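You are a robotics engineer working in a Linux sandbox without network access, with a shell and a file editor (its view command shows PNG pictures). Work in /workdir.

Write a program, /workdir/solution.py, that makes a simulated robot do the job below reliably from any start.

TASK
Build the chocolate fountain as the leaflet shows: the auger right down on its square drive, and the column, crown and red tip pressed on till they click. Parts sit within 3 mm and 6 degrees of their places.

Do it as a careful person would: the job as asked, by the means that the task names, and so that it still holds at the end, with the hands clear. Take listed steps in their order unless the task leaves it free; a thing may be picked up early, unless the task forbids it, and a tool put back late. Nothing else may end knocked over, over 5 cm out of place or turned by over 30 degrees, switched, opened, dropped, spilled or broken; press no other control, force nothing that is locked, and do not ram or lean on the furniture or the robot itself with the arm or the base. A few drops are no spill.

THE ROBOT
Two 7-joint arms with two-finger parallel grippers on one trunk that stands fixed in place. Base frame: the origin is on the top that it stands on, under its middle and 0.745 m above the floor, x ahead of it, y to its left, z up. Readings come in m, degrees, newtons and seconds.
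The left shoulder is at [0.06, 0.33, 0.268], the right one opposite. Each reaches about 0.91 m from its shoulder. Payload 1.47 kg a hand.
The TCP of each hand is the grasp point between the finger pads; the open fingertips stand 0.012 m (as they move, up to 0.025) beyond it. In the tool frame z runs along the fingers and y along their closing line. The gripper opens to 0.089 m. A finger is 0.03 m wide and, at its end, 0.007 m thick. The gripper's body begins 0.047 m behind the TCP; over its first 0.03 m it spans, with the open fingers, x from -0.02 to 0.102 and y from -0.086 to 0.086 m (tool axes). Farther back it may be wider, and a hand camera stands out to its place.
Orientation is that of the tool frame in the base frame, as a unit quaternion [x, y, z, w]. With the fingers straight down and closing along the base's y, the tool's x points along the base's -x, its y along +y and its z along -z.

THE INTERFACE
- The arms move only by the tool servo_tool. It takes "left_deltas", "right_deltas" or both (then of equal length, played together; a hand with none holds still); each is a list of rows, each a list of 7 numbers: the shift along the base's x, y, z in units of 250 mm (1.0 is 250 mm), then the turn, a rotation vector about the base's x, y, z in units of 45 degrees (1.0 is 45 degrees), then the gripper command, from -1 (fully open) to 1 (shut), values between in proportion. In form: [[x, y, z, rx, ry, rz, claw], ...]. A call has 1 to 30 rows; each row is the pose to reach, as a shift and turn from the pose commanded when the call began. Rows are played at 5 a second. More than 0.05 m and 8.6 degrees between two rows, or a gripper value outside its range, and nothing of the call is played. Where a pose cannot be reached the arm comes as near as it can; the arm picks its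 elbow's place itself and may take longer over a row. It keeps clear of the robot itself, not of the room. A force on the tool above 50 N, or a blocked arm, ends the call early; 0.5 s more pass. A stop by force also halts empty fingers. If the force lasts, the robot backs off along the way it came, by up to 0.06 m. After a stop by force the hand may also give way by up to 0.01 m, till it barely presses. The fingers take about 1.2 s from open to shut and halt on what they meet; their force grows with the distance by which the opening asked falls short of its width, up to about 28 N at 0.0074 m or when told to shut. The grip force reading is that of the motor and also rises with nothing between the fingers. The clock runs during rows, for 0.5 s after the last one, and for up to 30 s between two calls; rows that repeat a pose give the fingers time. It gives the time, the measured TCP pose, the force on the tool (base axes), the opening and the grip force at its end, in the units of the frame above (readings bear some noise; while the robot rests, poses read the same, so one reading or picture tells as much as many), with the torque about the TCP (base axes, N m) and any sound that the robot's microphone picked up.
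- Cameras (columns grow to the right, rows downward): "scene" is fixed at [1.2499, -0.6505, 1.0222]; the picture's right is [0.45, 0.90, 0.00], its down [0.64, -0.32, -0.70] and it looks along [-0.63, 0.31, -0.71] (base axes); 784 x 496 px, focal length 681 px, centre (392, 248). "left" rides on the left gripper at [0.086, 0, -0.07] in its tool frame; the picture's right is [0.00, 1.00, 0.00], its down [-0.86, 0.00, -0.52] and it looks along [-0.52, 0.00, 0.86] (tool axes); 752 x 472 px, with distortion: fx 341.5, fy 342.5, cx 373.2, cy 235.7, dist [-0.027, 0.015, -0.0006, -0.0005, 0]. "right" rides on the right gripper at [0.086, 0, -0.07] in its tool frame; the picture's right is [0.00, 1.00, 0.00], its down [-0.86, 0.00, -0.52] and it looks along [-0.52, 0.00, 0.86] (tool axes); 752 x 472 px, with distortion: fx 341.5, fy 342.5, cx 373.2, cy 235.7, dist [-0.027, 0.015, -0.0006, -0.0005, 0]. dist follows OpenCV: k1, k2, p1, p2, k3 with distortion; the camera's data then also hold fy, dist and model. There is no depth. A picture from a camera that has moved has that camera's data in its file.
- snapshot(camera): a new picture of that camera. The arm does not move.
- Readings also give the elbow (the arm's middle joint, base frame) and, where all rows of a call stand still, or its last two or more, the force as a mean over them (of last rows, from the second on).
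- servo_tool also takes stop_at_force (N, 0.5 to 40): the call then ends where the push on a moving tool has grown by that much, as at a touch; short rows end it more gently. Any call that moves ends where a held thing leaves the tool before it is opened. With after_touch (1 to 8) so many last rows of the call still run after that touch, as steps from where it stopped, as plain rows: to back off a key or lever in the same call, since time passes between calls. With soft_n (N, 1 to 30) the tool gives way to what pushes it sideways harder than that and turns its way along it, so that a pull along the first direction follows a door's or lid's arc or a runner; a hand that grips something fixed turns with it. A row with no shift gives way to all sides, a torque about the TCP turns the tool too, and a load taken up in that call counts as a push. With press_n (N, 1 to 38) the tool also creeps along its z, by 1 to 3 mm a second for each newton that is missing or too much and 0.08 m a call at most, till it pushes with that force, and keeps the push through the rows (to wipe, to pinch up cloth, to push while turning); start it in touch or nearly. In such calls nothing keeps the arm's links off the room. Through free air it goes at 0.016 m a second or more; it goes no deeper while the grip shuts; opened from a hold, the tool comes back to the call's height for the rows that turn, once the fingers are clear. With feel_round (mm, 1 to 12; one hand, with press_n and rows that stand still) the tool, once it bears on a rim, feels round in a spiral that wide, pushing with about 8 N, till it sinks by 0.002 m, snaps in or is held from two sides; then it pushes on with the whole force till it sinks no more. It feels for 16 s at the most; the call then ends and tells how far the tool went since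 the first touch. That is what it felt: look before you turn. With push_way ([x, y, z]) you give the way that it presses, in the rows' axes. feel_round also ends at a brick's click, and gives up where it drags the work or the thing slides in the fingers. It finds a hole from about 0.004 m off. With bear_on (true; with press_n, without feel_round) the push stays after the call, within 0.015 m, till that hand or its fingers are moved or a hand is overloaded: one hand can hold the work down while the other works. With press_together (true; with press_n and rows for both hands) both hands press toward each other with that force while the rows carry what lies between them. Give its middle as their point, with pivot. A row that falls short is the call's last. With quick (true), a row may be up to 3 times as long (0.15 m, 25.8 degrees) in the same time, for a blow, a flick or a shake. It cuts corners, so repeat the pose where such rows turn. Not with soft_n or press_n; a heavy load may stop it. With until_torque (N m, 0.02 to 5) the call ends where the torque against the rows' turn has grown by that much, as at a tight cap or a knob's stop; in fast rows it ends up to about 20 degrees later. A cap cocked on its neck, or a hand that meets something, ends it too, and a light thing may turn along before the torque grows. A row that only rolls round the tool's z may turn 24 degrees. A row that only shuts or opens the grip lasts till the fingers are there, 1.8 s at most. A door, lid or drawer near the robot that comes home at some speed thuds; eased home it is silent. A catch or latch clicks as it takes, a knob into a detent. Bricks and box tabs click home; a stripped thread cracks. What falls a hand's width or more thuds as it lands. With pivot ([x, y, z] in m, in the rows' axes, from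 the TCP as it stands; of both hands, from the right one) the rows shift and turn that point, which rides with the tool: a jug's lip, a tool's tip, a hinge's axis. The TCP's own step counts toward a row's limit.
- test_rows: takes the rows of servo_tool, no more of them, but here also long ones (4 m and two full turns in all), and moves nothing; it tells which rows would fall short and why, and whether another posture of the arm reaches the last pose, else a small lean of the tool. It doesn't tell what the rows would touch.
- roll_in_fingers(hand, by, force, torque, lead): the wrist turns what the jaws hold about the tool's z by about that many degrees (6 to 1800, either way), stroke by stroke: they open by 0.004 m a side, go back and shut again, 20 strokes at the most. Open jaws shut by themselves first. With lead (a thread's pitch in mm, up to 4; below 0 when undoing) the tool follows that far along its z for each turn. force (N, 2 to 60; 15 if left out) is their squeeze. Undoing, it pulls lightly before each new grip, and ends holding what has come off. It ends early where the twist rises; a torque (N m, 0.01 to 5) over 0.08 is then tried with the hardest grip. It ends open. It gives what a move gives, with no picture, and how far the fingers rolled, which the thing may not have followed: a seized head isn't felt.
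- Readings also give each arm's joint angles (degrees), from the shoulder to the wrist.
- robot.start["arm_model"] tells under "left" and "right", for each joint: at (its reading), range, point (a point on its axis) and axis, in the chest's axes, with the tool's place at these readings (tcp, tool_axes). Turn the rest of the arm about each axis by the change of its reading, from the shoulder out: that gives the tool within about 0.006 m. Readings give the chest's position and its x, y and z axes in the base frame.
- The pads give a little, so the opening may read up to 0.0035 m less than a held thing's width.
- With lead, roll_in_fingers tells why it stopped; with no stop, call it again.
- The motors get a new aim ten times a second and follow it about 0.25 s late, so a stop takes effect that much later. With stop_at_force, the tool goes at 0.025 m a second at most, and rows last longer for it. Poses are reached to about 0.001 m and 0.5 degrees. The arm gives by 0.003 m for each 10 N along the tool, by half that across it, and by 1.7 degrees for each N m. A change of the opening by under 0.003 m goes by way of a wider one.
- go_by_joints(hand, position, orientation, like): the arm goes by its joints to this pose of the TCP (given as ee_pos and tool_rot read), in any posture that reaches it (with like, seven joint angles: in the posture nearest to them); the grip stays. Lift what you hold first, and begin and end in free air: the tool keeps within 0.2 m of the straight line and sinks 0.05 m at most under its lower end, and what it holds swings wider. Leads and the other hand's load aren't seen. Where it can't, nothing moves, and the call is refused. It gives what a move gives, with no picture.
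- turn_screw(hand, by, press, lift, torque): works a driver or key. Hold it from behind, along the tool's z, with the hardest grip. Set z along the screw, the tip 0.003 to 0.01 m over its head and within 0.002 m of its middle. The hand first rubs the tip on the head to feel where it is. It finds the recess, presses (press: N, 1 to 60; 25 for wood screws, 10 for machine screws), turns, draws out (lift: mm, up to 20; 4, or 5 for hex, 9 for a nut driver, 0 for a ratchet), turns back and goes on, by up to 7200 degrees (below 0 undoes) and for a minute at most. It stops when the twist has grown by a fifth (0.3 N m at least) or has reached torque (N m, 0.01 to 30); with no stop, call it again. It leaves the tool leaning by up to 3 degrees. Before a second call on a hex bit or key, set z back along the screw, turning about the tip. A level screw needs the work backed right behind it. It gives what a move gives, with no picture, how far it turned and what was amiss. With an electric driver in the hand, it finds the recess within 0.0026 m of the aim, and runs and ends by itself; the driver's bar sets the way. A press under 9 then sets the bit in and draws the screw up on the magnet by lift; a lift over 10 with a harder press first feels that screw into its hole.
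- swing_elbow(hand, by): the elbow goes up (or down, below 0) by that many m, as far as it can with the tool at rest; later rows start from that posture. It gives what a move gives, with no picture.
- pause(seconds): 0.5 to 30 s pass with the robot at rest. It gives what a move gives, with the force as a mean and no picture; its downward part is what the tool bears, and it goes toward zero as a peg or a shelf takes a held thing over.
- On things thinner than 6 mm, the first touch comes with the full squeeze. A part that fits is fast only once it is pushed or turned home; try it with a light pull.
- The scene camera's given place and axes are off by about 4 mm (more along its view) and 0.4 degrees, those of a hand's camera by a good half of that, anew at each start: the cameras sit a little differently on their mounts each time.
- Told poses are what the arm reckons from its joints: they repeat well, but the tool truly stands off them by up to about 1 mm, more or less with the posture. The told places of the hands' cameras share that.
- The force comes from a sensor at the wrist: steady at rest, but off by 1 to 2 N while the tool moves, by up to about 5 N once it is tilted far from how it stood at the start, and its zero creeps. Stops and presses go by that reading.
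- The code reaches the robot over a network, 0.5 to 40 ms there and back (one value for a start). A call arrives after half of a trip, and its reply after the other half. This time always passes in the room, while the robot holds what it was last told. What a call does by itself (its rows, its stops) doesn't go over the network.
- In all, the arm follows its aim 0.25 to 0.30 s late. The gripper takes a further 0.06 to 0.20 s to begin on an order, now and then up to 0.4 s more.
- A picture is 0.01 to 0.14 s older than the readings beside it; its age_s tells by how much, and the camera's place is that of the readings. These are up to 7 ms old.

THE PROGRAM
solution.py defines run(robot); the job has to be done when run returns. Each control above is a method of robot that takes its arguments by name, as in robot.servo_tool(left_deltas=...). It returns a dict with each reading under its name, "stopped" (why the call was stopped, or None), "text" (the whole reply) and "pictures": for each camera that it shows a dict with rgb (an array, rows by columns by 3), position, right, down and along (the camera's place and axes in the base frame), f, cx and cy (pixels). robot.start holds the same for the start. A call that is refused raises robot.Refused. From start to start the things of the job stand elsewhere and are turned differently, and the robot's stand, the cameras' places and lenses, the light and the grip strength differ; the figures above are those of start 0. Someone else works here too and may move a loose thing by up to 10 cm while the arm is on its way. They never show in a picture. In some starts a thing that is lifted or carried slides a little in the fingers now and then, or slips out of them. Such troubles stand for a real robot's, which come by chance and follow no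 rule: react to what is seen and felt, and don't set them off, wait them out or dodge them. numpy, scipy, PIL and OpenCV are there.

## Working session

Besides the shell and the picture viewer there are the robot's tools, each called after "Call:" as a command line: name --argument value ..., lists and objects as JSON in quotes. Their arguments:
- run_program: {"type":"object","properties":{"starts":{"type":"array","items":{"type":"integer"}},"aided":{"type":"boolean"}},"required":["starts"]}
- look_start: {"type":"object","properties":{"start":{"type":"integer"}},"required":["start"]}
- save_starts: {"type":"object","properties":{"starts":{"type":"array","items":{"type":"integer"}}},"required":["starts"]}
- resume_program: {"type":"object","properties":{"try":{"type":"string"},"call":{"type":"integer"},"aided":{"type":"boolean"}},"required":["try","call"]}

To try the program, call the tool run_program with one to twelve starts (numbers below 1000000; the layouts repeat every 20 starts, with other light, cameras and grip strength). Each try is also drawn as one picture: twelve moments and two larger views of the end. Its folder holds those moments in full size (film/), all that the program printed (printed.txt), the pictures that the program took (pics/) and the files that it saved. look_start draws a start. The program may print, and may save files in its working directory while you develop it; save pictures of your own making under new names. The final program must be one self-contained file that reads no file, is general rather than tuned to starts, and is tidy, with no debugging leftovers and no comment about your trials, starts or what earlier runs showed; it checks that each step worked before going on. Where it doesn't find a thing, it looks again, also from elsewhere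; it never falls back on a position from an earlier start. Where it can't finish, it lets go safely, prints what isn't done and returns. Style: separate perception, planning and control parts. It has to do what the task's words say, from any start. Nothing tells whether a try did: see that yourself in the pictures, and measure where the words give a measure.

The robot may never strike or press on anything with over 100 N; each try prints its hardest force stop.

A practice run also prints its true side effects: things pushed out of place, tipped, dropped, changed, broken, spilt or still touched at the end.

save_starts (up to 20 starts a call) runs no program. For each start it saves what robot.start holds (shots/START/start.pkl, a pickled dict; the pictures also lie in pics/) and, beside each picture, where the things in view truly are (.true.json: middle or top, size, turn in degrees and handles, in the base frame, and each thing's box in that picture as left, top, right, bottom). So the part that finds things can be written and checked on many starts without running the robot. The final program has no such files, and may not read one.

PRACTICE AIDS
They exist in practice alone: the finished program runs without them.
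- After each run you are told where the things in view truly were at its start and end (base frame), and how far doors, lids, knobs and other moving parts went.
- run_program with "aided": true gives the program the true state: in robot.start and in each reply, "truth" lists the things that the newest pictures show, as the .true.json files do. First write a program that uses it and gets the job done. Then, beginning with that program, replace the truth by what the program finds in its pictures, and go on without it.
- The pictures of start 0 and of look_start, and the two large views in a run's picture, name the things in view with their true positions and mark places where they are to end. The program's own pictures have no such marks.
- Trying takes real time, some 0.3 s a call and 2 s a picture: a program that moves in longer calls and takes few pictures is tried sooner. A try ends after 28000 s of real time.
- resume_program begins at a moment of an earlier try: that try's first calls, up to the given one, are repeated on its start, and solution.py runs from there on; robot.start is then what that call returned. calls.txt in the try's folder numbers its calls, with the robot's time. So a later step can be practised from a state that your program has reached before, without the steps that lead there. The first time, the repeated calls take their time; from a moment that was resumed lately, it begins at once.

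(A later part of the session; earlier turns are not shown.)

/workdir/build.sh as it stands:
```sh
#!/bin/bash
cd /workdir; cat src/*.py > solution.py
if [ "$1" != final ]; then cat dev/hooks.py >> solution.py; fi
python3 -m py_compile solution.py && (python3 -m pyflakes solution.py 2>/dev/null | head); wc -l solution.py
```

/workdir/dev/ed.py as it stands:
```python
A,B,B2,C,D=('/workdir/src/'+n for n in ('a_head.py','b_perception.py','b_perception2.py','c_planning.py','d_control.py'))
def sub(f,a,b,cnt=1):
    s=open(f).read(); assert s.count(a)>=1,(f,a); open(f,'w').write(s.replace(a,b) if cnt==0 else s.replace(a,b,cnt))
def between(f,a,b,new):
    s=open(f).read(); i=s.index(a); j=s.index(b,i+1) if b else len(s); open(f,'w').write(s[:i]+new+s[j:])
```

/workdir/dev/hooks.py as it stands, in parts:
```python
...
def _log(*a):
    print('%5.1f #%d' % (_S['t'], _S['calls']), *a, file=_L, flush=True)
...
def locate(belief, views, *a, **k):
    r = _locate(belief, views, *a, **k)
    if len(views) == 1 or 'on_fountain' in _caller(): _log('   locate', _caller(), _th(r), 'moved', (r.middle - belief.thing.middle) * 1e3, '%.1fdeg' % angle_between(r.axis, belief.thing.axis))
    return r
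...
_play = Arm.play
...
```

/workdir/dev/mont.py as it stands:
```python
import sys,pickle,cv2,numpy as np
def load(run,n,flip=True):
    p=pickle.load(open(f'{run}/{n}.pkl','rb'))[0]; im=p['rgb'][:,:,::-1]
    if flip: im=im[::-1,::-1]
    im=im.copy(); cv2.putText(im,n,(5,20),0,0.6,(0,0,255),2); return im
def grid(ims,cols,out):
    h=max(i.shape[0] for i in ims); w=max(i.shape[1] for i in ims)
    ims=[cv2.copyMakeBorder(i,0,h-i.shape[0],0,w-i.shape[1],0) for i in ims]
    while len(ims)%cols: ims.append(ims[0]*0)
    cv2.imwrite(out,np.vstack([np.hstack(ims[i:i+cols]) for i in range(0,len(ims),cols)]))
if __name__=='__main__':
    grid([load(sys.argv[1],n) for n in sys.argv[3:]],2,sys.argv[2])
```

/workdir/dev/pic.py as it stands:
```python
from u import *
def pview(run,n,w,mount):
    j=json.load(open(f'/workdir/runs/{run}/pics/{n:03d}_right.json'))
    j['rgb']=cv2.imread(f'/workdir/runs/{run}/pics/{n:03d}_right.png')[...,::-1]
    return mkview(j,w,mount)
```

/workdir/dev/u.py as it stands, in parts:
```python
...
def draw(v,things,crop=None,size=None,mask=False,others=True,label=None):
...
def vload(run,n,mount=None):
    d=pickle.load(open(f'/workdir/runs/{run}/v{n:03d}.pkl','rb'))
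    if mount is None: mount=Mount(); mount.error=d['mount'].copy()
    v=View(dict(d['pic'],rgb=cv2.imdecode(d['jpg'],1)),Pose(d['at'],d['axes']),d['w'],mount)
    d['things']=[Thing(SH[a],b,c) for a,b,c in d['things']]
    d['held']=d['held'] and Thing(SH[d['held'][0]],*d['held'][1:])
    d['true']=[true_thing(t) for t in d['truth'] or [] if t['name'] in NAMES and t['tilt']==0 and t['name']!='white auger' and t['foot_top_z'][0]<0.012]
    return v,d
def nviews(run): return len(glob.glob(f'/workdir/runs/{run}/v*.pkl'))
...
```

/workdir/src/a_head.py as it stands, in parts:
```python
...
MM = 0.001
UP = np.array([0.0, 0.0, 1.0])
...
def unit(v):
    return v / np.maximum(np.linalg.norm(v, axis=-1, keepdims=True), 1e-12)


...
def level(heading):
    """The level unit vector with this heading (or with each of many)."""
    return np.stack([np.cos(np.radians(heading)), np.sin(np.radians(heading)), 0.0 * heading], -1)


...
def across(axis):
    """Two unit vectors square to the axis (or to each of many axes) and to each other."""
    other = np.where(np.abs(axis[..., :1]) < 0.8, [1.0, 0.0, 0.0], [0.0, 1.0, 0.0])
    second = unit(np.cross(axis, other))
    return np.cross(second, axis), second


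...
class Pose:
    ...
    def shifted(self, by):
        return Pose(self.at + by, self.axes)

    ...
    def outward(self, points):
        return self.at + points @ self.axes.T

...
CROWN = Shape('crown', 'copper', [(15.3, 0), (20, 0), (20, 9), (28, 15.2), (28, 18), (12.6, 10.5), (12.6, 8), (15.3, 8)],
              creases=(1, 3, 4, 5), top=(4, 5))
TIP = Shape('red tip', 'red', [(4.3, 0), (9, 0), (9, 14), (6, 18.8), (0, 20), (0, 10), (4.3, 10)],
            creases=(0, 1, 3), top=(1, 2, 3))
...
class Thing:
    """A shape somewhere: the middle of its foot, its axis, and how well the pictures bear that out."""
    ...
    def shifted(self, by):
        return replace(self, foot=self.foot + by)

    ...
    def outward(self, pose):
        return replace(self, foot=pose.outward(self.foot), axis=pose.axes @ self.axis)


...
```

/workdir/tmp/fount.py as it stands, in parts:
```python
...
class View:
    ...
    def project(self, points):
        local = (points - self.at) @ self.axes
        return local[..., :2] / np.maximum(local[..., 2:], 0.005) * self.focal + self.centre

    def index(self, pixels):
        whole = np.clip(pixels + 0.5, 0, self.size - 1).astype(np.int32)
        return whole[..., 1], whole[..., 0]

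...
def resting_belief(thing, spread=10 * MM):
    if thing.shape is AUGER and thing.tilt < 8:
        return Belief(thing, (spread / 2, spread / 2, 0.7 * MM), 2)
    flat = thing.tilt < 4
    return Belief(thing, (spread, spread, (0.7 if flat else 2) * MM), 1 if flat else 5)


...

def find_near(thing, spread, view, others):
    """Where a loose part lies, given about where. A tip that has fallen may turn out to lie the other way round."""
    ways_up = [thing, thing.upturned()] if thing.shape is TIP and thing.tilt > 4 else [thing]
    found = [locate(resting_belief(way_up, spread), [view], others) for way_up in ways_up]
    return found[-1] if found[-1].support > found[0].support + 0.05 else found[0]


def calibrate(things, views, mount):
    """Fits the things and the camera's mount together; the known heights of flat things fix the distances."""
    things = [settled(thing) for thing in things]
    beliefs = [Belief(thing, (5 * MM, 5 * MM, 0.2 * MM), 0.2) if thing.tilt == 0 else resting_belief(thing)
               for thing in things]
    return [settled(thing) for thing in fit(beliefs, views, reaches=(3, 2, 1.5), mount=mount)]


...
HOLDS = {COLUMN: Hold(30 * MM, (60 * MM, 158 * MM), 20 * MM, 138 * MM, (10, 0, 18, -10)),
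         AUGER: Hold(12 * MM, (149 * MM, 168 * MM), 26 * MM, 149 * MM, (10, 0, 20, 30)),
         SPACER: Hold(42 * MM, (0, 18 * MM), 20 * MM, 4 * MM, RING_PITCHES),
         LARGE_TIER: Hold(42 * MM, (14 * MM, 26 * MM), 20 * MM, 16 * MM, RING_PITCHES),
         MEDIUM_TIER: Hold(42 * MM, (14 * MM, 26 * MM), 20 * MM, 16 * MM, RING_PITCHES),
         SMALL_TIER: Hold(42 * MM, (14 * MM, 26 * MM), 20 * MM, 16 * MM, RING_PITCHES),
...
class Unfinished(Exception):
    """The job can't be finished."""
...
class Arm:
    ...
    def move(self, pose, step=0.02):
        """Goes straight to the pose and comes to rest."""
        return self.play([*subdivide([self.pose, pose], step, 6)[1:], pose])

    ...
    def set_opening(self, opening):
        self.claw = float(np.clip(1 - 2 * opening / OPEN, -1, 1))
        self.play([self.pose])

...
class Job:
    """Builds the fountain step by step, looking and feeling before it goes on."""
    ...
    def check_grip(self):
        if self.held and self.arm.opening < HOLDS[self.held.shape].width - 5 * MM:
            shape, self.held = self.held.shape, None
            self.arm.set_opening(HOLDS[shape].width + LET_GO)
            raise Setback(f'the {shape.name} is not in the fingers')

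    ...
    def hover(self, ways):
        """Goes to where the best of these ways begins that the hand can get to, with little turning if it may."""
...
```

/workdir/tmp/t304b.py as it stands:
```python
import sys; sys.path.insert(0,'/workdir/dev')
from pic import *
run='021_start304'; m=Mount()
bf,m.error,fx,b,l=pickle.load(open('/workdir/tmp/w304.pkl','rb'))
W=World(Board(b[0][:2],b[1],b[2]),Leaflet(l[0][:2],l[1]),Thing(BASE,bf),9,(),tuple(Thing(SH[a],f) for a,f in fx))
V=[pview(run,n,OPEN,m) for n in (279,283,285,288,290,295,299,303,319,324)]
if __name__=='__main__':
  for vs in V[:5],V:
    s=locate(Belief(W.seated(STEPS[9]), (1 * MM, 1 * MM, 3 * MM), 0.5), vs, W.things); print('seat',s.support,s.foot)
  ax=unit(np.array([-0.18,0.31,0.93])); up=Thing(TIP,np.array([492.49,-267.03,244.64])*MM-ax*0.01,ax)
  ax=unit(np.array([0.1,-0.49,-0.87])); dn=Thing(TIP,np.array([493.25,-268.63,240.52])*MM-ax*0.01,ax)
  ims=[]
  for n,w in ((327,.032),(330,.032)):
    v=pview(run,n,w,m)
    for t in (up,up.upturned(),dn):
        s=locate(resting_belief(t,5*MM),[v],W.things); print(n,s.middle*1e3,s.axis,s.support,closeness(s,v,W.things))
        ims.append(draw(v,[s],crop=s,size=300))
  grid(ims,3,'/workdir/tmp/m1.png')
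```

```bash
cd /workdir; python3 - <<'E'
import sys; sys.path.insert(0,'dev')
from ed import *
between(B2,'def find_near(thing','def calibrate(','''def hole_mark(tip, view):
    """Above 0 if the tip's hole shows dark where it should, below 0 if it doesn't, and 0 if it faces away."""
    ring = level(np.arange(0, 360, 30))[:, :2] @ across(tip.axis)
    hole, face = (np.median(view.rgb[view.index(view.project(tip.foot + r * ring))][:, 0]) for r in (2 * MM, 6.6 * MM))
    return max(unit(tip.foot - view.at) @ tip.axis - 0.2, 0) * np.clip(0.65 - hole / (face + 1), -0.3, 0.3)


def find_near(thing, spread, view, others):
    """Where a loose part lies, given about where. A tip that has fallen may turn out to lie the other way round."""
    seen = locate(resting_belief(thing, spread), [view], others)
    if thing.shape is not TIP or thing.tilt == 0:
        return seen
    upturned = locate(resting_belief(thing.upturned(), spread), [view], others)
    return upturned if upturned.support + hole_mark(upturned, view) > seen.support + hole_mark(seen, view) + 0.05 else seen


''')
s=open('dev/hooks.py').read()
s+='''if 3000 <= _START < 4000:
    _K = (_START // 20) % 10; _po = Job.put_on; _S['armed'] = True; _act = Job.act
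    def _put_on(self, ways):
        if self.world.done == _K and _S['armed']:
            _S['armed'] = False; self.hover(ways); r = self.held.shape.radius
            self.arm.move(self.arm.pose.shifted(level(_R.uniform(0, 360)) * _R.uniform(0.004, 0.016 if r < 0.02 else 0.03) + UP * _R.uniform(0, 0.025)))
            _log('FORCED DROP', self.held.shape.name, 'near', self.held.outward(self.arm.pose).foot * 1e3)
            self.arm.set_opening(HOLDS[self.held.shape].width + 8 * MM); _play(self.arm, [self.arm.pose] * 4); self.arm.set_opening(0); self.check_grip()
        _po(self, ways)
    def _a(self):
        if self.world.done > _K: raise Unfinished('TEST OVER')
        _act(self)
    Job.put_on = _put_on; Job.act = _a
'''
open('dev/hooks.py','w').write(s)
E
cat >> tmp/t304b.py <<'E'
  for n,w in ((327,.032),(330,.032)):
    v=pview(run,n,w,m)
    for t in (up,dn):
        s=find_near(t,5*MM,v,W.things); print(n,'tilt',s.tilt,hole_mark(s,v))
  v=pview(run,268,.038,m); t=locate(resting_belief(Thing(TIP,np.array([.684,-.163,.01]))),[v],[]); u=locate(resting_belief(t.upturned()),[v],[]); print(t.support,hole_mark(t,v),u.support,hole_mark(u,v))
E
OMP_NUM_THREADS=1 python3 tmp/t304b.py | tail -5; ./build.sh
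```

```text
327 tilt 152.4879936327627 0.23757815253977005
327 tilt 150.9755691035992 0.2374870290348682
330 tilt 150.41678369554512 0.237441261109954
330 tilt 148.51413333480178 0.23828403846452073
0.7108769579155596 -0.0 0.5552034033397445 -0.19640548768433225
2227 solution.py
```

Call:
run_program --starts '[3180,3181,3183,3184,3187,3190,3193,3196,3162,3165,3171,3178]' --aided true

```text
start 3180: the program ran to its end; ended at 943 s after 534 calls; force stops 0; side effects: choc tip on the floor; picture: runs/022_start3180/film.png
truly, at the start (base frame, m): white auger middle [0.72, -0.085, 0.099], turned 0.0 degrees; brown spacer middle [0.199, -0.093, 0.019], turned 35.0 degrees; large fountain tier middle [0.38, -0.1, 0.023], turned 0.0 degrees; brown spacer middle [0.172, -0.174, 0.016], turned 14.0 degrees; medium fountain tier middle [0.605, -0.089, 0.023], turned -80.0 degrees; brown spacer middle [0.767, -0.156, 0.019], turned -120.0 degrees; small fountain tier middle [0.181, -0.29, 0.023], turned -130.0 degrees; fountain column middle [0.262, -0.316, 0.091], turned -94.0 degrees; copper crown middle [0.645, -0.305, 0.019], turned 0.0 degrees; red auger tip middle [0.663, -0.248, 0.02], turned 118.0 degrees; chocolate fountain leaflet middle [0.51, 0.128, 0.133], turned 1.0 degrees; chocolate fountain base middle [0.49, -0.255, 0.052], turned 0.0 degrees; blue party board middle [0.49, -0.195, 0.028], turned 0.0 degrees
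truly, at the end (base frame, m): white auger middle [0.491, -0.255, 0.153], turned -2.0 degrees; large fountain tier middle [0.491, -0.255, 0.115], turned 31.0 degrees; medium fountain tier middle [0.491, -0.255, 0.159], turned -92.0 degrees; brown spacer middle [0.491, -0.255, 0.181], turned -119.0 degrees; small fountain tier middle [0.49, -0.254, 0.203], turned -124.0 degrees; fountain column middle [0.49, -0.255, 0.145], turned -94.0 degrees; copper crown middle [0.49, -0.255, 0.227], turned -1.0 degrees; red auger tip middle [1.368, -1.396, -0.736], turned -179.0 degrees; chocolate fountain base middle [0.49, -0.255, 0.052], turned 0.0 degrees; chocolate fountain leaflet middle [0.51, 0.128, 0.133], turned 1.0 degrees; blue party board middle [0.49, -0.195, 0.028], turned 0.0 degrees
Looking again: the small tier is not in the fingers.
Looking again: the red tip is not in the fingers.
Looking again: no red tip is to be seen within reach.
Looking again: no red tip is to be seen within reach.
Looking again: no red tip is to be seen within reach.
Looking again: no red tip is to be seen within reach.
Looking again: no red tip is to be seen within reach.
Looking again: no red tip is to be seen within reach.
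Not finished: no red tip is to be seen within reach. Still to be put on: red tip.
t 942.8 wall 1699 looks 114

start 3181: the program ran to its end; ended at 511 s after 290 calls; force stops 0; side effects: none; picture: runs/022_start3181/film.png
truly, at the start (base frame, m): white auger middle [0.82, -0.085, 0.099], turned 0.0 degrees; brown spacer middle [0.311, -0.26, 0.019], turned -165.0 degrees; large fountain tier middle [0.48, -0.1, 0.023], turned 0.0 degrees; brown spacer middle [0.347, -0.172, 0.019], turned 64.0 degrees; medium fountain tier middle [0.702, -0.091, 0.023], turned 74.0 degrees; brown spacer middle [0.731, -0.375, 0.009], turned 118.0 degrees; small fountain tier middle [0.308, -0.018, 0.019], turned 173.0 degrees; fountain column middle [0.37, -0.38, 0.081], turned -67.0 degrees; copper crown middle [0.732, -0.213, 0.019], turned -22.0 degrees; red auger tip middle [0.605, -0.107, 0.02], turned 41.0 degrees; chocolate fountain base middle [0.59, -0.255, 0.052], turned 0.0 degrees; blue party board middle [0.59, -0.195, 0.028], turned 0.0 degrees; chocolate fountain leaflet middle [0.692, 0.104, 0.133], turned 1.0 degrees
truly, at the end (base frame, m): white auger middle [0.59, -0.255, 0.153], turned 86.0 degrees; brown spacer middle [0.59, -0.256, 0.093], turned 180.0 degrees; large fountain tier middle [0.59, -0.255, 0.115], turned 0.0 degrees; brown spacer middle [0.59, -0.255, 0.181], turned 94.0 degrees; medium fountain tier middle [0.59, -0.256, 0.159], turned 40.0 degrees; small fountain tier middle [0.59, -0.255, 0.203], turned 118.0 degrees; fountain column middle [0.59, -0.255, 0.145], turned -65.0 degrees; copper crown middle [0.59, -0.255, 0.227], turned 25.0 degrees; red auger tip middle [0.59, -0.255, 0.242], turned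 73.0 degrees; chocolate fountain base middle [0.59, -0.255, 0.052], turned 0.0 degrees
Looking again: the crown is not in the fingers.
Looking again: the red tip is not in the fingers.
The fountain is built.
t 510.8 wall 949 looks 61

start 3183: the program ran to its end; ended at 806 s after 483 calls; force stops 0; side effects: none; picture: runs/022_start3183/film.png
truly, at the start (base frame, m): white auger middle [0.77, -0.085, 0.099], turned 0.0 degrees; brown spacer middle [0.221, -0.225, 0.016], turned 76.0 degrees; large fountain tier middle [0.43, -0.1, 0.023], turned 0.0 degrees; brown spacer middle [0.33, -0.273, 0.019], turned -80.0 degrees; medium fountain tier middle [0.674, -0.083, 0.023], turned 118.0 degrees; brown spacer middle [0.836, -0.265, 0.019], turned 125.0 degrees; small fountain tier middle [0.302, -0.124, 0.023], turned 173.0 degrees; fountain column middle [0.407, -0.338, 0.091], turned 71.0 degrees; copper crown middle [0.684, -0.254, 0.019], turned -14.0 degrees; red auger tip middle [0.695, -0.177, 0.02], turned -86.0 degrees; chocolate fountain leaflet middle [0.576, 0.123, 0.133], turned -2.0 degrees; chocolate fountain base middle [0.54, -0.255, 0.052], turned 0.0 degrees; blue party board middle [0.54, -0.195, 0.028], turned 0.0 degrees
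truly, at the end (base frame, m): white auger middle [0.54, -0.255, 0.153], turned 2.0 degrees; large fountain tier middle [0.54, -0.255, 0.115], turned 60.0 degrees; brown spacer middle [0.54, -0.255, 0.093], turned -80.0 degrees; medium fountain tier middle [0.541, -0.255, 0.159], turned 102.0 degrees; brown spacer middle [0.541, -0.256, 0.181], turned 140.0 degrees; small fountain tier middle [0.541, -0.255, 0.203], turned 159.0 degrees; fountain column middle [0.54, -0.255, 0.145], turned 71.0 degrees; copper crown middle [0.54, -0.255, 0.227], turned -13.0 degrees; red auger tip middle [0.509, -0.26, 0.074], turned -53.0 degrees; chocolate fountain base middle [0.54, -0.255, 0.052], turned 0.0 degrees
Looking again: the red tip is not in the fingers.
Looking again: no red tip is to be seen within reach.
Looking again: no red tip is to be seen within reach.
Looking again: no red tip is to be seen within reach.
Looking again: no red tip is to be seen within reach.
Looking again: no red tip is to be seen within reach.
Looking again: no red tip is to be seen within reach.
Not finished: no red tip is to be seen within reach. Still to be put on: red tip.
t 805.6 wall 1432 looks 102

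start 3184: the program ran to its end; ended at 575 s after 330 calls; force stops 0; side effects: none; picture: runs/022_start3184/film.png
truly, at the start (base frame, m): white auger middle [0.72, -0.085, 0.099], turned 0.0 degrees; brown spacer middle [0.157, -0.1, 0.009], turned -157.0 degrees; large fountain tier middle [0.38, -0.1, 0.023], turned 0.0 degrees; brown spacer middle [0.175, -0.196, 0.018], turned 115.0 degrees; medium fountain tier middle [0.644, -0.086, 0.023], turned -1.0 degrees; brown spacer middle [0.768, -0.122, 0.019], turned 170.0 degrees; small fountain tier middle [0.32, -0.216, 0.023], turned 84.0 degrees; fountain column middle [0.216, -0.287, 0.091], turned -62.0 degrees; copper crown middle [0.631, -0.294, 0.019], turned 106.0 degrees; red auger tip middle [0.684, -0.163, 0.02], turned 33.0 degrees; chocolate fountain leaflet middle [0.47, 0.112, 0.133], turned 1.0 degrees; chocolate fountain base middle [0.49, -0.255, 0.052], turned 0.0 degrees; blue party board middle [0.49, -0.195, 0.028], turned 0.0 degrees
truly, at the end (base frame, m): white auger middle [0.49, -0.255, 0.153], turned -9.0 degrees; brown spacer middle [0.49, -0.255, 0.181], turned -161.0 degrees; large fountain tier middle [0.49, -0.255, 0.115], turned 30.0 degrees; medium fountain tier middle [0.49, -0.255, 0.159], turned -15.0 degrees; brown spacer middle [0.49, -0.255, 0.137], turned 173.0 degrees; small fountain tier middle [0.49, -0.255, 0.203], turned 88.0 degrees; fountain column middle [0.49, -0.255, 0.145], turned -62.0 degrees; copper crown middle [0.49, -0.255, 0.227], turned 105.0 degrees; red auger tip middle [0.49, -0.255, 0.242], turned -160.0 degrees; chocolate fountain base middle [0.49, -0.255, 0.052], turned 0.0 degrees; chocolate fountain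 leaflet middle [0.47, 0.112, 0.133], turned 1.0 degrees; blue party board middle [0.49, -0.195, 0.028], turned 0.0 degrees
Looking again: the spacer is not where it was.
Looking again: the red tip is not in the fingers.
The fountain is built.
t 575.2 wall 1094 looks 69

start 3187: the program ran to its end; ended at 783 s after 426 calls; force stops 0; side effects: none; picture: runs/022_start3187/film.png
truly, at the start (base frame, m): white auger middle [0.72, -0.085, 0.099], turned 0.0 degrees; brown spacer middle [0.357, -0.289, 0.019], turned 175.0 degrees; large fountain tier middle [0.38, -0.1, 0.023], turned 0.0 degrees; brown spacer middle [0.152, -0.122, 0.009], turned 85.0 degrees; medium fountain tier middle [0.781, -0.291, 0.023], turned -108.0 degrees; brown spacer middle [0.81, -0.163, 0.016], turned -92.0 degrees; small fountain tier middle [0.252, -0.125, 0.023], turned 174.0 degrees; fountain column middle [0.311, -0.235, 0.091], turned -174.0 degrees; copper crown middle [0.645, -0.305, 0.019], turned 0.0 degrees; red auger tip middle [0.678, -0.13, 0.02], turned 45.0 degrees; chocolate fountain base middle [0.49, -0.255, 0.052], turned 0.0 degrees; chocolate fountain leaflet middle [0.511, 0.141, 0.133], turned 4.0 degrees; blue party board middle [0.49, -0.195, 0.028], turned 0.0 degrees
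truly, at the end (base frame, m): white auger middle [0.49, -0.255, 0.153], turned 1.0 degrees; brown spacer middle [0.491, -0.255, 0.181], turned 176.0 degrees; large fountain tier middle [0.491, -0.255, 0.115], turned 0.0 degrees; medium fountain tier middle [0.491, -0.255, 0.159], turned -107.0 degrees; brown spacer middle [0.491, -0.255, 0.093], turned 178.0 degrees; small fountain tier middle [0.491, -0.255, 0.203], turned 158.0 degrees; fountain column middle [0.49, -0.255, 0.145], turned -174.0 degrees; copper crown middle [0.415, -0.354, 0.018], turned 10.0 degrees; red auger tip middle [0.49, -0.255, 0.242], turned 165.0 degrees; chocolate fountain base middle [0.49, -0.255, 0.052], turned 0.0 degrees; chocolate fountain leaflet middle [0.511, 0.141, 0.133], turned 4.0 degrees; blue party board middle [0.49, -0.195, 0.028], turned 0.0 degrees
Looking again: the spacer is not in the fingers.
Looking again: the spacer is not in the fingers.
Looking again: the red tip is not in the fingers.
Looking again: the hand met something on its way to the red tip.
Looking again: the hand met something on its way to the red tip.
The fountain is built.
t 783.0 wall 1411 looks 92

start 3190: the simulator could not run this start; take another

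start 3193: the program ran to its end; ended at 479 s after 279 calls; force stops 0; side effects: none; picture: runs/022_start3193/film.png
truly, at the start (base frame, m): white auger middle [0.82, -0.085, 0.099], turned 0.0 degrees; brown spacer middle [0.587, -0.075, 0.019], turned -35.0 degrees; large fountain tier middle [0.48, -0.1, 0.023], turned 0.0 degrees; brown spacer middle [0.329, -0.15, 0.019], turned 21.0 degrees; medium fountain tier middle [0.707, -0.075, 0.023], turned -3.0 degrees; brown spacer middle [0.838, -0.153, 0.019], turned 176.0 degrees; small fountain tier middle [0.244, -0.092, 0.017], turned -103.0 degrees; fountain column middle [0.418, -0.3, 0.091], turned -98.0 degrees; copper crown middle [0.775, -0.292, 0.019], turned -55.0 degrees; red auger tip middle [0.732, -0.195, 0.02], turned -41.0 degrees; chocolate fountain leaflet middle [0.625, 0.146, 0.133], turned 13.0 degrees; chocolate fountain base middle [0.59, -0.255, 0.052], turned 0.0 degrees; blue party board middle [0.59, -0.195, 0.028], turned 0.0 degrees
truly, at the end (base frame, m): white auger middle [0.59, -0.255, 0.153], turned 90.0 degrees; brown spacer middle [0.59, -0.254, 0.181], turned -65.0 degrees; large fountain tier middle [0.591, -0.255, 0.115], turned -14.0 degrees; medium fountain tier middle [0.591, -0.255, 0.159], turned -3.0 degrees; brown spacer middle [0.59, -0.254, 0.137], turned 56.0 degrees; small fountain tier middle [0.59, -0.255, 0.203], turned -57.0 degrees; fountain column middle [0.59, -0.255, 0.145], turned -98.0 degrees; copper crown middle [0.59, -0.255, 0.227], turned -56.0 degrees; red auger tip middle [0.59, -0.255, 0.242], turned -43.0 degrees; chocolate fountain base middle [0.59, -0.255, 0.052], turned 0.0 degrees
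Looking again: the red tip is not in the fingers.
The fountain is built.
t 479.0 wall 895 looks 54

start 3196: the program ran to its end; ended at 502 s after 285 calls; force stops 0; side effects: none; picture: runs/022_start3196/film.png
truly, at the start (base frame, m): white auger middle [0.72, -0.085, 0.099], turned 0.0 degrees; brown spacer middle [0.34, -0.235, 0.019], turned 0.0 degrees; large fountain tier middle [0.38, -0.1, 0.023], turned 0.0 degrees; brown spacer middle [0.487, -0.036, 0.018], turned 92.0 degrees; medium fountain tier middle [0.591, -0.082, 0.023], turned -152.0 degrees; brown spacer middle [0.71, -0.16, 0.019], turned 21.0 degrees; small fountain tier middle [0.197, -0.124, 0.023], turned 155.0 degrees; fountain column middle [0.24, -0.316, 0.091], turned -21.0 degrees; copper crown middle [0.67, -0.27, 0.019], turned 68.0 degrees; red auger tip middle [0.65, -0.197, 0.02], turned 55.0 degrees; chocolate fountain leaflet middle [0.529, 0.117, 0.133], turned -1.0 degrees; chocolate fountain base middle [0.49, -0.255, 0.052], turned 0.0 degrees; blue party board middle [0.49, -0.195, 0.028], turned 0.0 degrees
truly, at the end (base frame, m): white auger middle [0.49, -0.255, 0.153], turned -6.0 degrees; brown spacer middle [0.49, -0.255, 0.137], turned 0.0 degrees; large fountain tier middle [0.49, -0.255, 0.115], turned 45.0 degrees; brown spacer middle [0.49, -0.255, 0.093], turned 113.0 degrees; medium fountain tier middle [0.49, -0.255, 0.159], turned 178.0 degrees; brown spacer middle [0.491, -0.255, 0.181], turned 21.0 degrees; small fountain tier middle [0.49, -0.254, 0.203], turned 157.0 degrees; fountain column middle [0.49, -0.255, 0.145], turned -21.0 degrees; copper crown middle [0.49, -0.255, 0.227], turned 68.0 degrees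; red auger tip middle [0.49, -0.255, 0.242], turned 66.0 degrees; chocolate fountain base middle [0.49, -0.255, 0.052], turned 0.0 degrees; blue party board middle [0.49, -0.195, 0.028], turned 0.0 degrees
Looking again: the spacer is not in the fingers.
Looking again: the red tip is not in the fingers.
The fountain is built.
t 502.3 wall 940 looks 63

start 3162: the program ran to its end; ended at 556 s after 312 calls; force stops 0; side effects: none; picture: runs/022_start3162/film.png
truly, at the start (base frame, m): white auger middle [0.82, -0.085, 0.099], turned 0.0 degrees; brown spacer middle [0.356, -0.374, 0.009], turned -144.0 degrees; large fountain tier middle [0.48, -0.1, 0.023], turned 0.0 degrees; brown spacer middle [0.338, -0.194, 0.019], turned -169.0 degrees; medium fountain tier middle [0.68, -0.095, 0.023], turned 0.0 degrees; brown spacer middle [0.878, -0.187, 0.019], turned 9.0 degrees; small fountain tier middle [0.294, -0.083, 0.023], turned 70.0 degrees; fountain column middle [0.459, -0.366, 0.081], turned 64.0 degrees; copper crown middle [0.75, -0.355, 0.018], turned 50.0 degrees; red auger tip middle [0.718, -0.211, 0.02], turned -108.0 degrees; chocolate fountain leaflet middle [0.639, 0.08, 0.133], turned 1.0 degrees; chocolate fountain base middle [0.59, -0.255, 0.052], turned 0.0 degrees; blue party board middle [0.59, -0.195, 0.028], turned 0.0 degrees
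truly, at the end (base frame, m): white auger middle [0.59, -0.255, 0.153], turned 93.0 degrees; large fountain tier middle [0.59, -0.254, 0.115], turned -14.0 degrees; brown spacer middle [0.59, -0.254, 0.137], turned -139.0 degrees; medium fountain tier middle [0.59, -0.255, 0.159], turned -30.0 degrees; brown spacer middle [0.59, -0.255, 0.181], turned -67.0 degrees; small fountain tier middle [0.59, -0.255, 0.203], turned -4.0 degrees; fountain column middle [0.59, -0.255, 0.145], turned 63.0 degrees; copper crown middle [0.59, -0.255, 0.227], turned -30.0 degrees; red auger tip middle [0.816, -0.198, 0.02], turned -127.0 degrees; chocolate fountain base middle [0.59, -0.255, 0.052], turned 0.0 degrees
Looking again: the red tip is not where it was.
Looking again: the crown is not in the fingers.
Looking again: the crown may not stand as it should.
Not finished: TEST OVER. Still to be put on: red tip.
t 556.0 wall 1033 looks 66

start 3165: the program ran to its end; ended at 459 s after 253 calls; force stops 0; side effects: none; picture: runs/022_start3165/film.png
truly, at the start (base frame, m): white auger middle [0.82, -0.085, 0.099], turned 0.0 degrees; brown spacer middle [0.587, -0.047, 0.019], turned 122.0 degrees; large fountain tier middle [0.48, -0.1, 0.023], turned 0.0 degrees; brown spacer middle [0.361, -0.37, 0.014], turned 88.0 degrees; medium fountain tier middle [0.68, -0.095, 0.023], turned 0.0 degrees; brown spacer middle [0.885, -0.137, 0.019], turned -64.0 degrees; small fountain tier middle [0.303, -0.139, 0.023], turned 68.0 degrees; fountain column middle [0.346, -0.261, 0.091], turned -73.0 degrees; copper crown middle [0.737, -0.37, 0.014], turned -121.0 degrees; red auger tip middle [0.769, -0.241, 0.02], turned -129.0 degrees; chocolate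 fountain leaflet middle [0.607, 0.103, 0.133], turned 0.0 degrees; blue party board middle [0.59, -0.195, 0.028], turned 0.0 degrees; chocolate fountain base middle [0.59, -0.255, 0.052], turned 0.0 degrees
truly, at the end (base frame, m): white auger middle [0.59, -0.255, 0.153], turned 91.0 degrees; brown spacer middle [0.59, -0.255, 0.181], turned 78.0 degrees; large fountain tier middle [0.59, -0.255, 0.115], turned -15.0 degrees; medium fountain tier middle [0.59, -0.255, 0.159], turned -15.0 degrees; brown spacer middle [0.59, -0.255, 0.137], turned 177.0 degrees; small fountain tier middle [0.59, -0.255, 0.203], turned 73.0 degrees; fountain column middle [0.59, -0.255, 0.145], turned -74.0 degrees; copper crown middle [0.59, -0.255, 0.227], turned -134.0 degrees; red auger tip middle [0.769, -0.241, 0.02], turned -129.0 degrees; chocolate fountain base middle [0.59, -0.255, 0.052], turned 0.0 degrees
Looking again: the crown is not in the fingers.
Not finished: TEST OVER. Still to be put on: red tip.
t 458.6 wall 835 looks 50

start 3171: the program ran to its end; ended at 456 s after 250 calls; force stops 0; side effects: none; picture: runs/022_start3171/film.png
truly, at the start (base frame, m): white auger middle [0.72, -0.085, 0.099], turned 0.0 degrees; brown spacer middle [0.289, -0.369, 0.014], turned -4.0 degrees; large fountain tier middle [0.296, -0.119, 0.023], turned 85.0 degrees; brown spacer middle [0.486, -0.056, 0.019], turned 122.0 degrees; medium fountain tier middle [0.58, -0.095, 0.023], turned 0.0 degrees; brown spacer middle [0.684, -0.205, 0.019], turned 122.0 degrees; small fountain tier middle [0.163, -0.137, 0.02], turned -43.0 degrees; fountain column middle [0.33, -0.302, 0.091], turned -151.0 degrees; copper crown middle [0.676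, -0.358, 0.016], turned 137.0 degrees; red auger tip middle [0.628, -0.168, 0.02], turned -20.0 degrees; chocolate fountain leaflet middle [0.59, 0.134, 0.133], turned -13.0 degrees; blue party board middle [0.49, -0.195, 0.028], turned 0.0 degrees; chocolate fountain base middle [0.49, -0.255, 0.052], turned 0.0 degrees
truly, at the end (base frame, m): white auger middle [0.49, -0.255, 0.153], turned -1.0 degrees; large fountain tier middle [0.49, -0.255, 0.115], turned 85.0 degrees; brown spacer middle [0.49, -0.255, 0.093], turned 131.0 degrees; medium fountain tier middle [0.491, -0.255, 0.159], turned 0.0 degrees; brown spacer middle [0.49, -0.255, 0.181], turned 120.0 degrees; small fountain tier middle [0.49, -0.255, 0.203], turned 2.0 degrees; fountain column middle [0.49, -0.255, 0.145], turned -151.0 degrees; copper crown middle [0.49, -0.255, 0.227], turned 139.0 degrees; red auger tip middle [0.628, -0.168, 0.02], turned -20.0 degrees; chocolate fountain base middle [0.49, -0.255, 0.052], turned 0.0 degrees; blue party board middle [0.49, -0.195, 0.028], turned 0.0 degrees
Looking again: the spacer is not where it was.
Looking again: the small tier is not in the fingers.
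Looking again: the crown is not in the fingers.
Not finished: TEST OVER. Still to be put on: red tip.
t 456.5 wall 876 looks 62

start 3178: the program ran to its end; ended at 378 s after 224 calls; force stops 0; side effects: none; picture: runs/022_start3178/film.png
truly, at the start (base frame, m): white auger middle [0.77, -0.085, 0.099], turned 0.0 degrees; brown spacer middle [0.357, -0.26, 0.019], turned -6.0 degrees; large fountain tier middle [0.43, -0.1, 0.023], turned 0.0 degrees; brown spacer middle [0.272, -0.052, 0.019], turned 27.0 degrees; medium fountain tier middle [0.63, -0.095, 0.023], turned 0.0 degrees; brown spacer middle [0.781, -0.169, 0.019], turned -108.0 degrees; small fountain tier middle [0.291, -0.15, 0.023], turned 99.0 degrees; fountain column middle [0.245, -0.319, 0.091], turned -18.0 degrees; copper crown middle [0.695, -0.305, 0.019], turned 0.0 degrees; red auger tip middle [0.692, -0.218, 0.02], turned -6.0 degrees; chocolate fountain leaflet middle [0.639, 0.117, 0.133], turned 6.0 degrees; blue party board middle [0.54, -0.195, 0.028], turned 0.0 degrees; chocolate fountain base middle [0.54, -0.255, 0.052], turned 0.0 degrees
truly, at the end (base frame, m): white auger middle [0.54, -0.255, 0.153], turned -2.0 degrees; brown spacer middle [0.54, -0.254, 0.137], turned -6.0 degrees; large fountain tier middle [0.54, -0.255, 0.115], turned 60.0 degrees; brown spacer middle [0.54, -0.254, 0.093], turned 74.0 degrees; medium fountain tier middle [0.541, -0.255, 0.159], turned -14.0 degrees; brown spacer middle [0.54, -0.254, 0.181], turned -108.0 degrees; small fountain tier middle [0.54, -0.255, 0.203], turned 100.0 degrees; fountain column middle [0.54, -0.255, 0.145], turned -18.0 degrees; copper crown middle [0.54, -0.255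, 0.227], turned 0.0 degrees; red auger tip middle [0.692, -0.218, 0.02], turned -6.0 degrees; chocolate fountain base middle [0.54, -0.255, 0.052], turned 0.0 degrees
Looking again: the crown is not in the fingers.
Not finished: TEST OVER. Still to be put on: red tip.
t 378.2 wall 745 looks 47
```

```bash
cd /workdir; cat dev/lg.py; grep -n "crown\|SETBACK\|HEARD\|FORCED\|fallen\|SURVEY" runs/022_start3187/log.txt | awk -F: '$1>380' | cut -c1-230 | head -70
```

```text
import sys,re
f=open(f'/workdir/runs/{sys.argv[1]}/log.txt').read().splitlines(); a,b=float(sys.argv[2]),float(sys.argv[3]); pat=sys.argv[4] if len(sys.argv)>4 else '.'
for l in f:
    try: t=float(l.split()[0])
    except: print(l); continue
    if a<=t<=b and re.search(pat,l):
        l=re.sub(r'stopped in row (\d+) \(right hand\): (the )?',r'STOP\1 ',l).replace('force on the tool changed by as mu','F').replace(' q   ',' ').replace('find_fountain<find_fountain<line_up','ref').replace('find_in_hand<','inhand<')
        print(re.sub(r'\[ +','[',re.sub(r' +',' ',l)).strip()[:200])
387:476.6 #260    locate find_near<sight<take crown@[ 646.2 -303.5    9.7] t0.3 s0.81 err[ 1.2  1.4 -0.3] tt0 moved [ 0.1  0.9 -0.3] 0.3deg
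391:480.9 #263    locate find_near<sight<take crown@[ 646.  -303.6   10.2] t0.1 s0.69 err[1.1 1.4 0.2] tt0 moved [-0.1  0.   0.2] 0.1deg
398:488.3 #268    inhand crown@[ 493.5 -251.6  256. ] t0.1 s0.64 err[1.5 1.5 0. ] tt0 moved [1.7 1.7 0.1] 0.1deg
403:494.1 #271 feel<press<go_home [ 489.6 -255.1  246.1] [135.1  -0.    0.1] F [-0.5 -0.2  0.8] w53.9 q   foot[ 491.1 -253.3  217.9] stopped in row 9 (right hand): the force on the tool changed by as muc HEARD snap
406:495.0 #273    locate find_on_fountain<find_on_fountain<put_on crown@[ 491.  -253.5  218.1] t0.1 s0.76 err[1.  1.5 0.1] tt0 moved [-0.5 -0.1  0.1] 0.1deg
407:495.0 #273    on fountain crown True
424:514.7 #285 FORCED DROP red tip near [ 483.6 -262.4  278. ]
429:519.7 #289 SETBACK the red tip is not in the fingers
446:539.0 #303    fallen red tip None
480:584.1 #334    fallen red tip red tip@[ 478.5 -244.7  239.8] t98.0 s0.64 err[ 0.8 -0.6 -0.5] tt98
481:584.1 #334 SURVEY mount [-0.5  1.4  5. ] [2.  0.8 0.2] done 9
493:610.9 #338 SETBACK the hand met something on its way to the red tip
510:630.1 #352    fallen red tip None
546:679.2 #385    fallen red tip red tip@[ 479.2 -244.8  239.6] t100.4 s0.63 err[ 1.7 -0.6 -1.2] tt98
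547:679.2 #385 SURVEY mount [-0.2  0.9  4.6] [1.  0.1 0.4] done 9
559:706.4 #389 SETBACK the hand met something on its way to the red tip
577:725.8 #404    fallen red tip red tip@[ 479.  -245.   239.1] t100.1 s0.54 err[ 0.3 -0.9 -1.6] tt99
578:725.8 #404 SURVEY mount [-0.4  0.7  4.9] [0.4 0.7 0.2] done 9
593:751.6 #410 set_opening<take [ 468.8 -270.5  257.8] [102.2  13.  -33. ] F [-4.1  0.2  5.1] w22.7 q    HEARD pop
600:758.3 #414    locate find_fountain<find_fountain<line_up crown@[ 492.3 -252.3  218.3] t0.0 s0.45 err[  8.3  23.7 -40.7] tt91 moved [1.6 2.4 0.3] 0.0deg
606:766.9 #418 feel<press<go_home [ 495.8 -233.1  254.8] [ 78.3 -83.8   3.2] F [-2.2 -1.6  2.2] w17.1 q   foot[ 493.  -252.5  232.5] stopped in row 10 (right hand): the force on the tool changed by as mu HEARD snap
```

```bash
cd /workdir; python3 dev/lg.py 022_start3187 584 790 | grep -v "survey\|LOOK.*survey" | cut -c1-190
```

```text
584.1 #334 locate find_on_fountain<find_on_fountain<take_stock red tip@[488.4 -254.3 225.6] t0.1 s0.16 err[10.4 -0.3 -3.4] tt98 moved [-2.9 0.9 -6.4] 0.1deg
584.1 #334 on fountain red tip False
584.1 #334 fallen red tip red tip@[478.5 -244.7 239.8] t98.0 s0.64 err[0.8 -0.6 -0.5] tt98
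584.1 #334 SURVEY mount [-0.5 1.4 5. ] [2. 0.8 0.2] done 9
584.1 #334 base@[491.3 -255.3 10. ] t0.0 s0.59 err[1.3 -0.3 -0.5] tt0
584.1 #334 red tip@[478.4 -244.7 239.8] t98.0 s0.65 err[0.6 -0.6 -0.6] tt98
584.1 #334 peg@[291.6 -304.9 10. ] t0.0 s0.61
584.1 #334 cup@[721.9 -85.7 10. ] t0.0 s0.52
606.9 #335 follow<travel<hover [468.9 -269.6 315.3] [100.5 11.1 -33.4] F [0.1 0.5 0.7] w38.5 q [21, -37, -15, 148, 4, 35, 86]
606.9 #335 HOVER take k 0 merit -1.56 slack 0.5
606.9 #336 LOOK 72 sight<take
606.9 #336 locate find_near<sight<take red tip@[477.8 -244.5 240.4] t99.0 s0.70 err[0.2 -0.3 -0.2] tt98 moved [-0.5 0.3 0.5] 1.1deg
606.9 #336 locate find_near<sight<take red tip@[478.4 -261.7 238.1] t76.5 s0.42 err[-0.2 2. 1.5] tt98 moved [-0.8 2.6 2.1] 5.8deg
608.0 #337 move<take [468.3 -269.3 314.2] [101. 12.1 -34.1] F [0.3 0.6 0.6] w38.5
610.9 #338 feel<take [468.9 -269.5 266.1] [101. 12.4 -33.7] F [0.1 0.5 0.5] w38.5 STOP10 F
610.9 #338 SETBACK the hand met something on its way to the red tip
612.2 #339 move<come_out<start_afresh [468.9 -269.4 315.7] [100.9 12.4 -33.7] F [0.3 0.3 0.8] w38.5
630.1 #352 locate find_on_fountain<find_on_fountain<take_stock red tip@[493.3 -254.1 226.3] t0.0 s0.22 err[15.3 -0.1 -2.7] tt98 moved [2.4 1. -5.7] 0.0deg
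630.1 #352 on fountain red tip False
630.1 #352 fallen red tip None
647.5 #358 raise_elbow<follow<travel [329.6 -184.8 294.5] [-146.2 -18.1 -0.1] F [0.6 0.3 0.4] w88.9 q [43, -52, -12, 151, -11, 62, 4]
651.1 #360 raise_elbow<follow<travel [419.3 -212.7 276. ] [-89.9 -10. -0.1] F [0.3 0. 0.3] w88.9 q [45, -24, -28, 131, -1, 67, -70]
660.0 #368 raise_elbow<follow<travel [680.5 -215.5 289.6] [-127.5 -7.5 0.1] F [0.3 0.2 0.4] w88.9 q [30, 30, -32, 70, 22, 78, -53]
665.7 #373 raise_elbow<follow<travel [683.2 -224.3 318. ] [150. -2. 0.3] F [0.2 0.2 0.2] w88.9 q [28, 37, -33, 54, 18, 91, 31]
671.4 #378 raise_elbow<follow<travel [684.5 -232.6 317.5] [60.2 4.3 0. ] F [0.3 0.2 0.1] w88.9 q [27, 36, -36, 57, 24, 89, 117]
678.2 #383 raise_elbow<follow<travel [386.5 -303.1 294.3] [142.3 -13.5 0. ] F [0. 0.4 0.9] w88.9 q [23, -38, -9, 141, -17, 69, 58]
679.2 #385 locate find_on_fountain<find_on_fountain<take_stock red tip@[489.3 -254.4 222.6] t0.2 s0.15 err[11.3 -0.4 -6.4] tt98 moved [-1.8 0.5 -9.4] 0.2deg
679.2 #385 on fountain red tip False
679.2 #385 fallen red tip red tip@[479.2 -244.8 239.6] t100.4 s0.63 err[1.7 -0.6 -1.2] tt98
679.2 #385 SURVEY mount [-0.2 0.9 4.6] [1. 0.1 0.4] done 9
679.2 #385 base@[491.1 -254.9 10. ] t0.0 s0.59 err[1.1 0.1 -0.5] tt0
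679.2 #385 red tip@[479. -244.6 239.7] t98.7 s0.68 err[1.3 -0.5 -0.8] tt98
679.2 #385 peg@[291.6 -304.9 10. ] t0.0 s0.61
679.2 #385 cup@[721.9 -85.7 10. ] t0.0 s0.52
702.2 #386 follow<travel<hover [468.8 -269.3 314.2] [102.2 13.1 -35. ] F [0.2 0.6 0.8] w38.1 q [20, -37, -15, 149, 9, 33, 80]
702.2 #386 HOVER take k 0 merit -1.78 slack 0.0
702.2 #387 LOOK 83 sight<take
702.2 #387 locate find_near<sight<take red tip@[478.2 -245. 240.4] t99.9 s0.70 err[0.5 -0.9 -0.3] tt98 moved [-0.8 -0.4 0.5] 1.2deg
702.2 #387 locate find_near<sight<take red tip@[479.1 -260.3 236.7] t73.7 s0.43 err[0.4 3.2 0.5] tt98 moved [-0.9 3.7 1.2] 8.0deg
703.3 #388 move<take [468.7 -269.8 313.7] [102.9 14.4 -35.9] F [0.3 0.4 0.6] w38.1
706.4 #389 feel<take [467.4 -270. 260.9] [102.8 14.3 -35.5] F [0.2 0.4 0.7] w38.1 STOP11 F
706.4 #389 SETBACK the hand met something on its way to the red tip
707.7 #390 move<come_out<start_afresh [468.1 -270.2 314.3] [102.9 14.3 -35.6] F [0.2 0.5 0.6] w38.1
725.8 #404 locate find_on_fountain<find_on_fountain<take_stock red tip@[489.3 -251.9 229.9] t0.0 s0.21 err[10.3 2.1 0.9] tt99 moved [-1.4 2.9 -2.1] 0.0deg
725.8 #404 on fountain red tip False
725.8 #404 fallen red tip red tip@[479. -245. 239.1] t100.1 s0.54 err[0.3 -0.9 -1.6] tt99
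725.8 #404 SURVEY mount [-0.4 0.7 4.9] [0.4 0.7 0.2] done 9
725.8 #404 base@[490.7 -254.7 10. ] t0.0 s0.60 err[0.7 0.3 -0.5] tt0
725.8 #404 red tip@[479.1 -244.9 239.2] t99.9 s0.57 err[0.4 -0.7 -1.5] tt99
725.8 #404 peg@[291.6 -304.9 10. ] t0.0 s0.61
725.8 #404 cup@[721.9 -85.7 10. ] t0.0 s0.52
741.7 #405 follow<travel<hover [469.8 -269. 314.5] [101.5 12.1 -32.7] F [0.3 0.6 0.6] w38.5 q [27, -38, -22, 147, 0, 36, 88]
741.7 #405 HOVER take k 0 merit -2.06 slack -0.5
741.7 #406 LOOK 89 sight<take
741.7 #406 locate find_near<sight<take red tip@[478.7 -245.1 240. ] t100.4 s0.72 err[0.2 -0.9 -0.8] tt99 moved [-0.2 -0.2 0.7] 0.8deg
741.7 #406 locate find_near<sight<take red tip@[479.6 -262.5 237.5] t76.0 s0.41 err[-0.2 1.1 0.9] tt99 moved [-0.6 1.9 2.4] 4.9deg
742.8 #407 move<take [469.9 -269.3 314.6] [102.1 12.5 -33.1] F [0.3 0.2 0.5] w38.5
745.9 #408 feel<take [469.6 -270.4 254.8] [102. 12.9 -32.7] F [0.2 0.5 0.6] w38.5
745.9 #409 LOOK 90 sight<take
745.9 #409 locate find_near<sight<take red tip@[478.8 -244.7 239.5] t99.7 s0.51 err[0.2 -0.6 -1.2] tt99 moved [0. 0.3 -0.3] 0.7deg
745.9 #409 locate find_near<sight<take red tip@[481.6 -260.6 235.7] t68.4 s0.31 err[-0.2 2.3 0.4] tt99 moved [-0.4 3.2 1.2] 18.1deg
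751.6 #410 set_opening<take [468.8 -270.5 257.8] [102.2 13. -33. ] F [-4.1 0.2 5.1] w22.7 HEARD pop
753.0 #411 move<come_out<take [469.5 -270.3 312. ] [102. 12.8 -32.8] F [0.1 0.4 0.2] w21.7 foot[479.3 -244.5 293.5]
757.4 #412 follow<travel<hover [494.9 -233.9 282.4] [76.4 -75.5 -2.8] F [-1.8 -0.9 1.1] w21.3 q [23, 33, 19, 85, -54, 127, 141] foot[491. -255.6 257.6]
758.3 #413 follow<travel<hover [497.1 -230.9 277.8] [75.2 -82.4 0. ] F [-2. -1.5 1.1] w21.3 q [26, 40, 16, 78, -56, 134, 140] foot[490.7 -255. 255.8]
758.3 #413 HOVER put_on k 0 merit 1.95 slack 1.6
758.3 #414 LOOK 91 line_up<put_on
758.3 #414 inhand red tip@[494.7 -249.9 255. ] t1.5 s0.42 err[1.5 1.9 0. ] tt4 moved [3.7 4.9 -0.8] 1.6deg
758.3 #414 locate ref crown@[492.3 -252.3 218.3] t0.0 s0.45 err[8.3 23.7 -40.7] tt91 moved [1.6 2.4 0.3] 0.0deg
758.3 #414 fountain base@[492.3 -252.3 10.2] t0.0 s0.60 err[2.3 2.7 -0.3] tt0 s0.45
758.3 #414 locate line_up<put_on auger@[492.2 -252.5 63.9] t0.5 s0.48 err[2.6 3.1 -0.1] tt0 moved [0.3 0.4 -0.1] 0.5deg
760.9 #415 move<line_up<put_on [496.5 -232.2 278.7] [82.1 -83.3 6.9] F [-2.1 -1.5 1.4] w17.1 foot[493.7 -251.4 256.2]
763.3 #416 feel<lower<go_home [496. -232.8 260.3] [81.1 -83.4 5.9] F [-2.1 -1.4 2.1] w17.1 foot[493.2 -252.1 237.8] STOP8 Fc
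764.5 #417 feel<lower<go_home [495.9 -232.8 260.2] [81. -83.5 5.9] F [-2.3 -1.2 4.1] w17.1 foot[493.1 -252.1 237.8]
766.9 #418 feel<press<go_home [495.8 -233.1 254.8] [78.3 -83.8 3.2] F [-2.2 -1.6 2.2] w17.1 foot[493. -252.5 232.5] STOP10 F HEARD snap
768.0 #419 set_opening<let_go<put_on [495.8 -233.1 254.8] [82.5 -83.6 7.5] F [-2.2 -1.7 1.6] w28.0
768.0 #420 LOOK 92 put_on
768.0 #420 locate find_on_fountain<find_on_fountain<put_on red tip@[491.9 -254.1 232.2] t0.6 s0.67 err[1.8 0.9 0.2] tt2 moved [-0.5 -1.8 0.2] 0.6deg
768.0 #420 on fountain red tip True
769.3 #421 move<come_out<put_on [496. -232.3 278. ] [82.5 -83.6 7.5] F [-2.1 -1.4 1.4] w28.0
773.5 #422 follow<travel<hover [492.2 -252.6 306.8] [74.7 0.1 -0.1] F [0.3 0.2 0.3] w0.0 q [-1, -8, 10, 112, 1, 75, 114]
773.5 #422 HOVER feel_top<seat_auger<secure k 1 merit 2.00 slack 21.2
774.3 #423 set_opening<feel_top<seat_auger [492.2 -252.4 306.7] [74.7 -0. 0. ] F [0.3 -0.1 0.2] w0.0
778.1 #424 feel<feel_top<seat_auger [492.8 -252.2 275.7] [75.2 -0. 0. ] F [0.3 -0.2 1. ] w0.0 STOP16 F
779.2 #425 move<come_out<seat_auger [492. -252.2 306.5] [75.2 -0. 0. ] F [0.1 0. 0.2] w0.0
783.0 #426 follow<travel<withdraw [329.8 -360.1 379.4] [100. 0.2 -0.3] F [0.1 -0.1 0.1] w88.9 q [-1, -38, -3, 125, -1, 93, 75]
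```

```bash
cd /workdir; python3 - <<'E'
import sys; sys.path.insert(0,'dev')
from u import *
run='022_start3187'; N=nviews(run); ims=[]
for n in range(N-5,N+1):
    v,d=vload(run,n); T=[t for t in d['things'] if t.shape in(TIP,CROWN)]+([d['held'].outward(v.tool)] if d['held'] else [])
    ims.append(cv2.resize(draw(v,T,label=f"{n} {d['who']}"),None,fx=.7,fy=.7,interpolation=cv2.INTER_AREA))
grid(ims,2,'tmp/m1.png')
E
```

```text
(no output)
```

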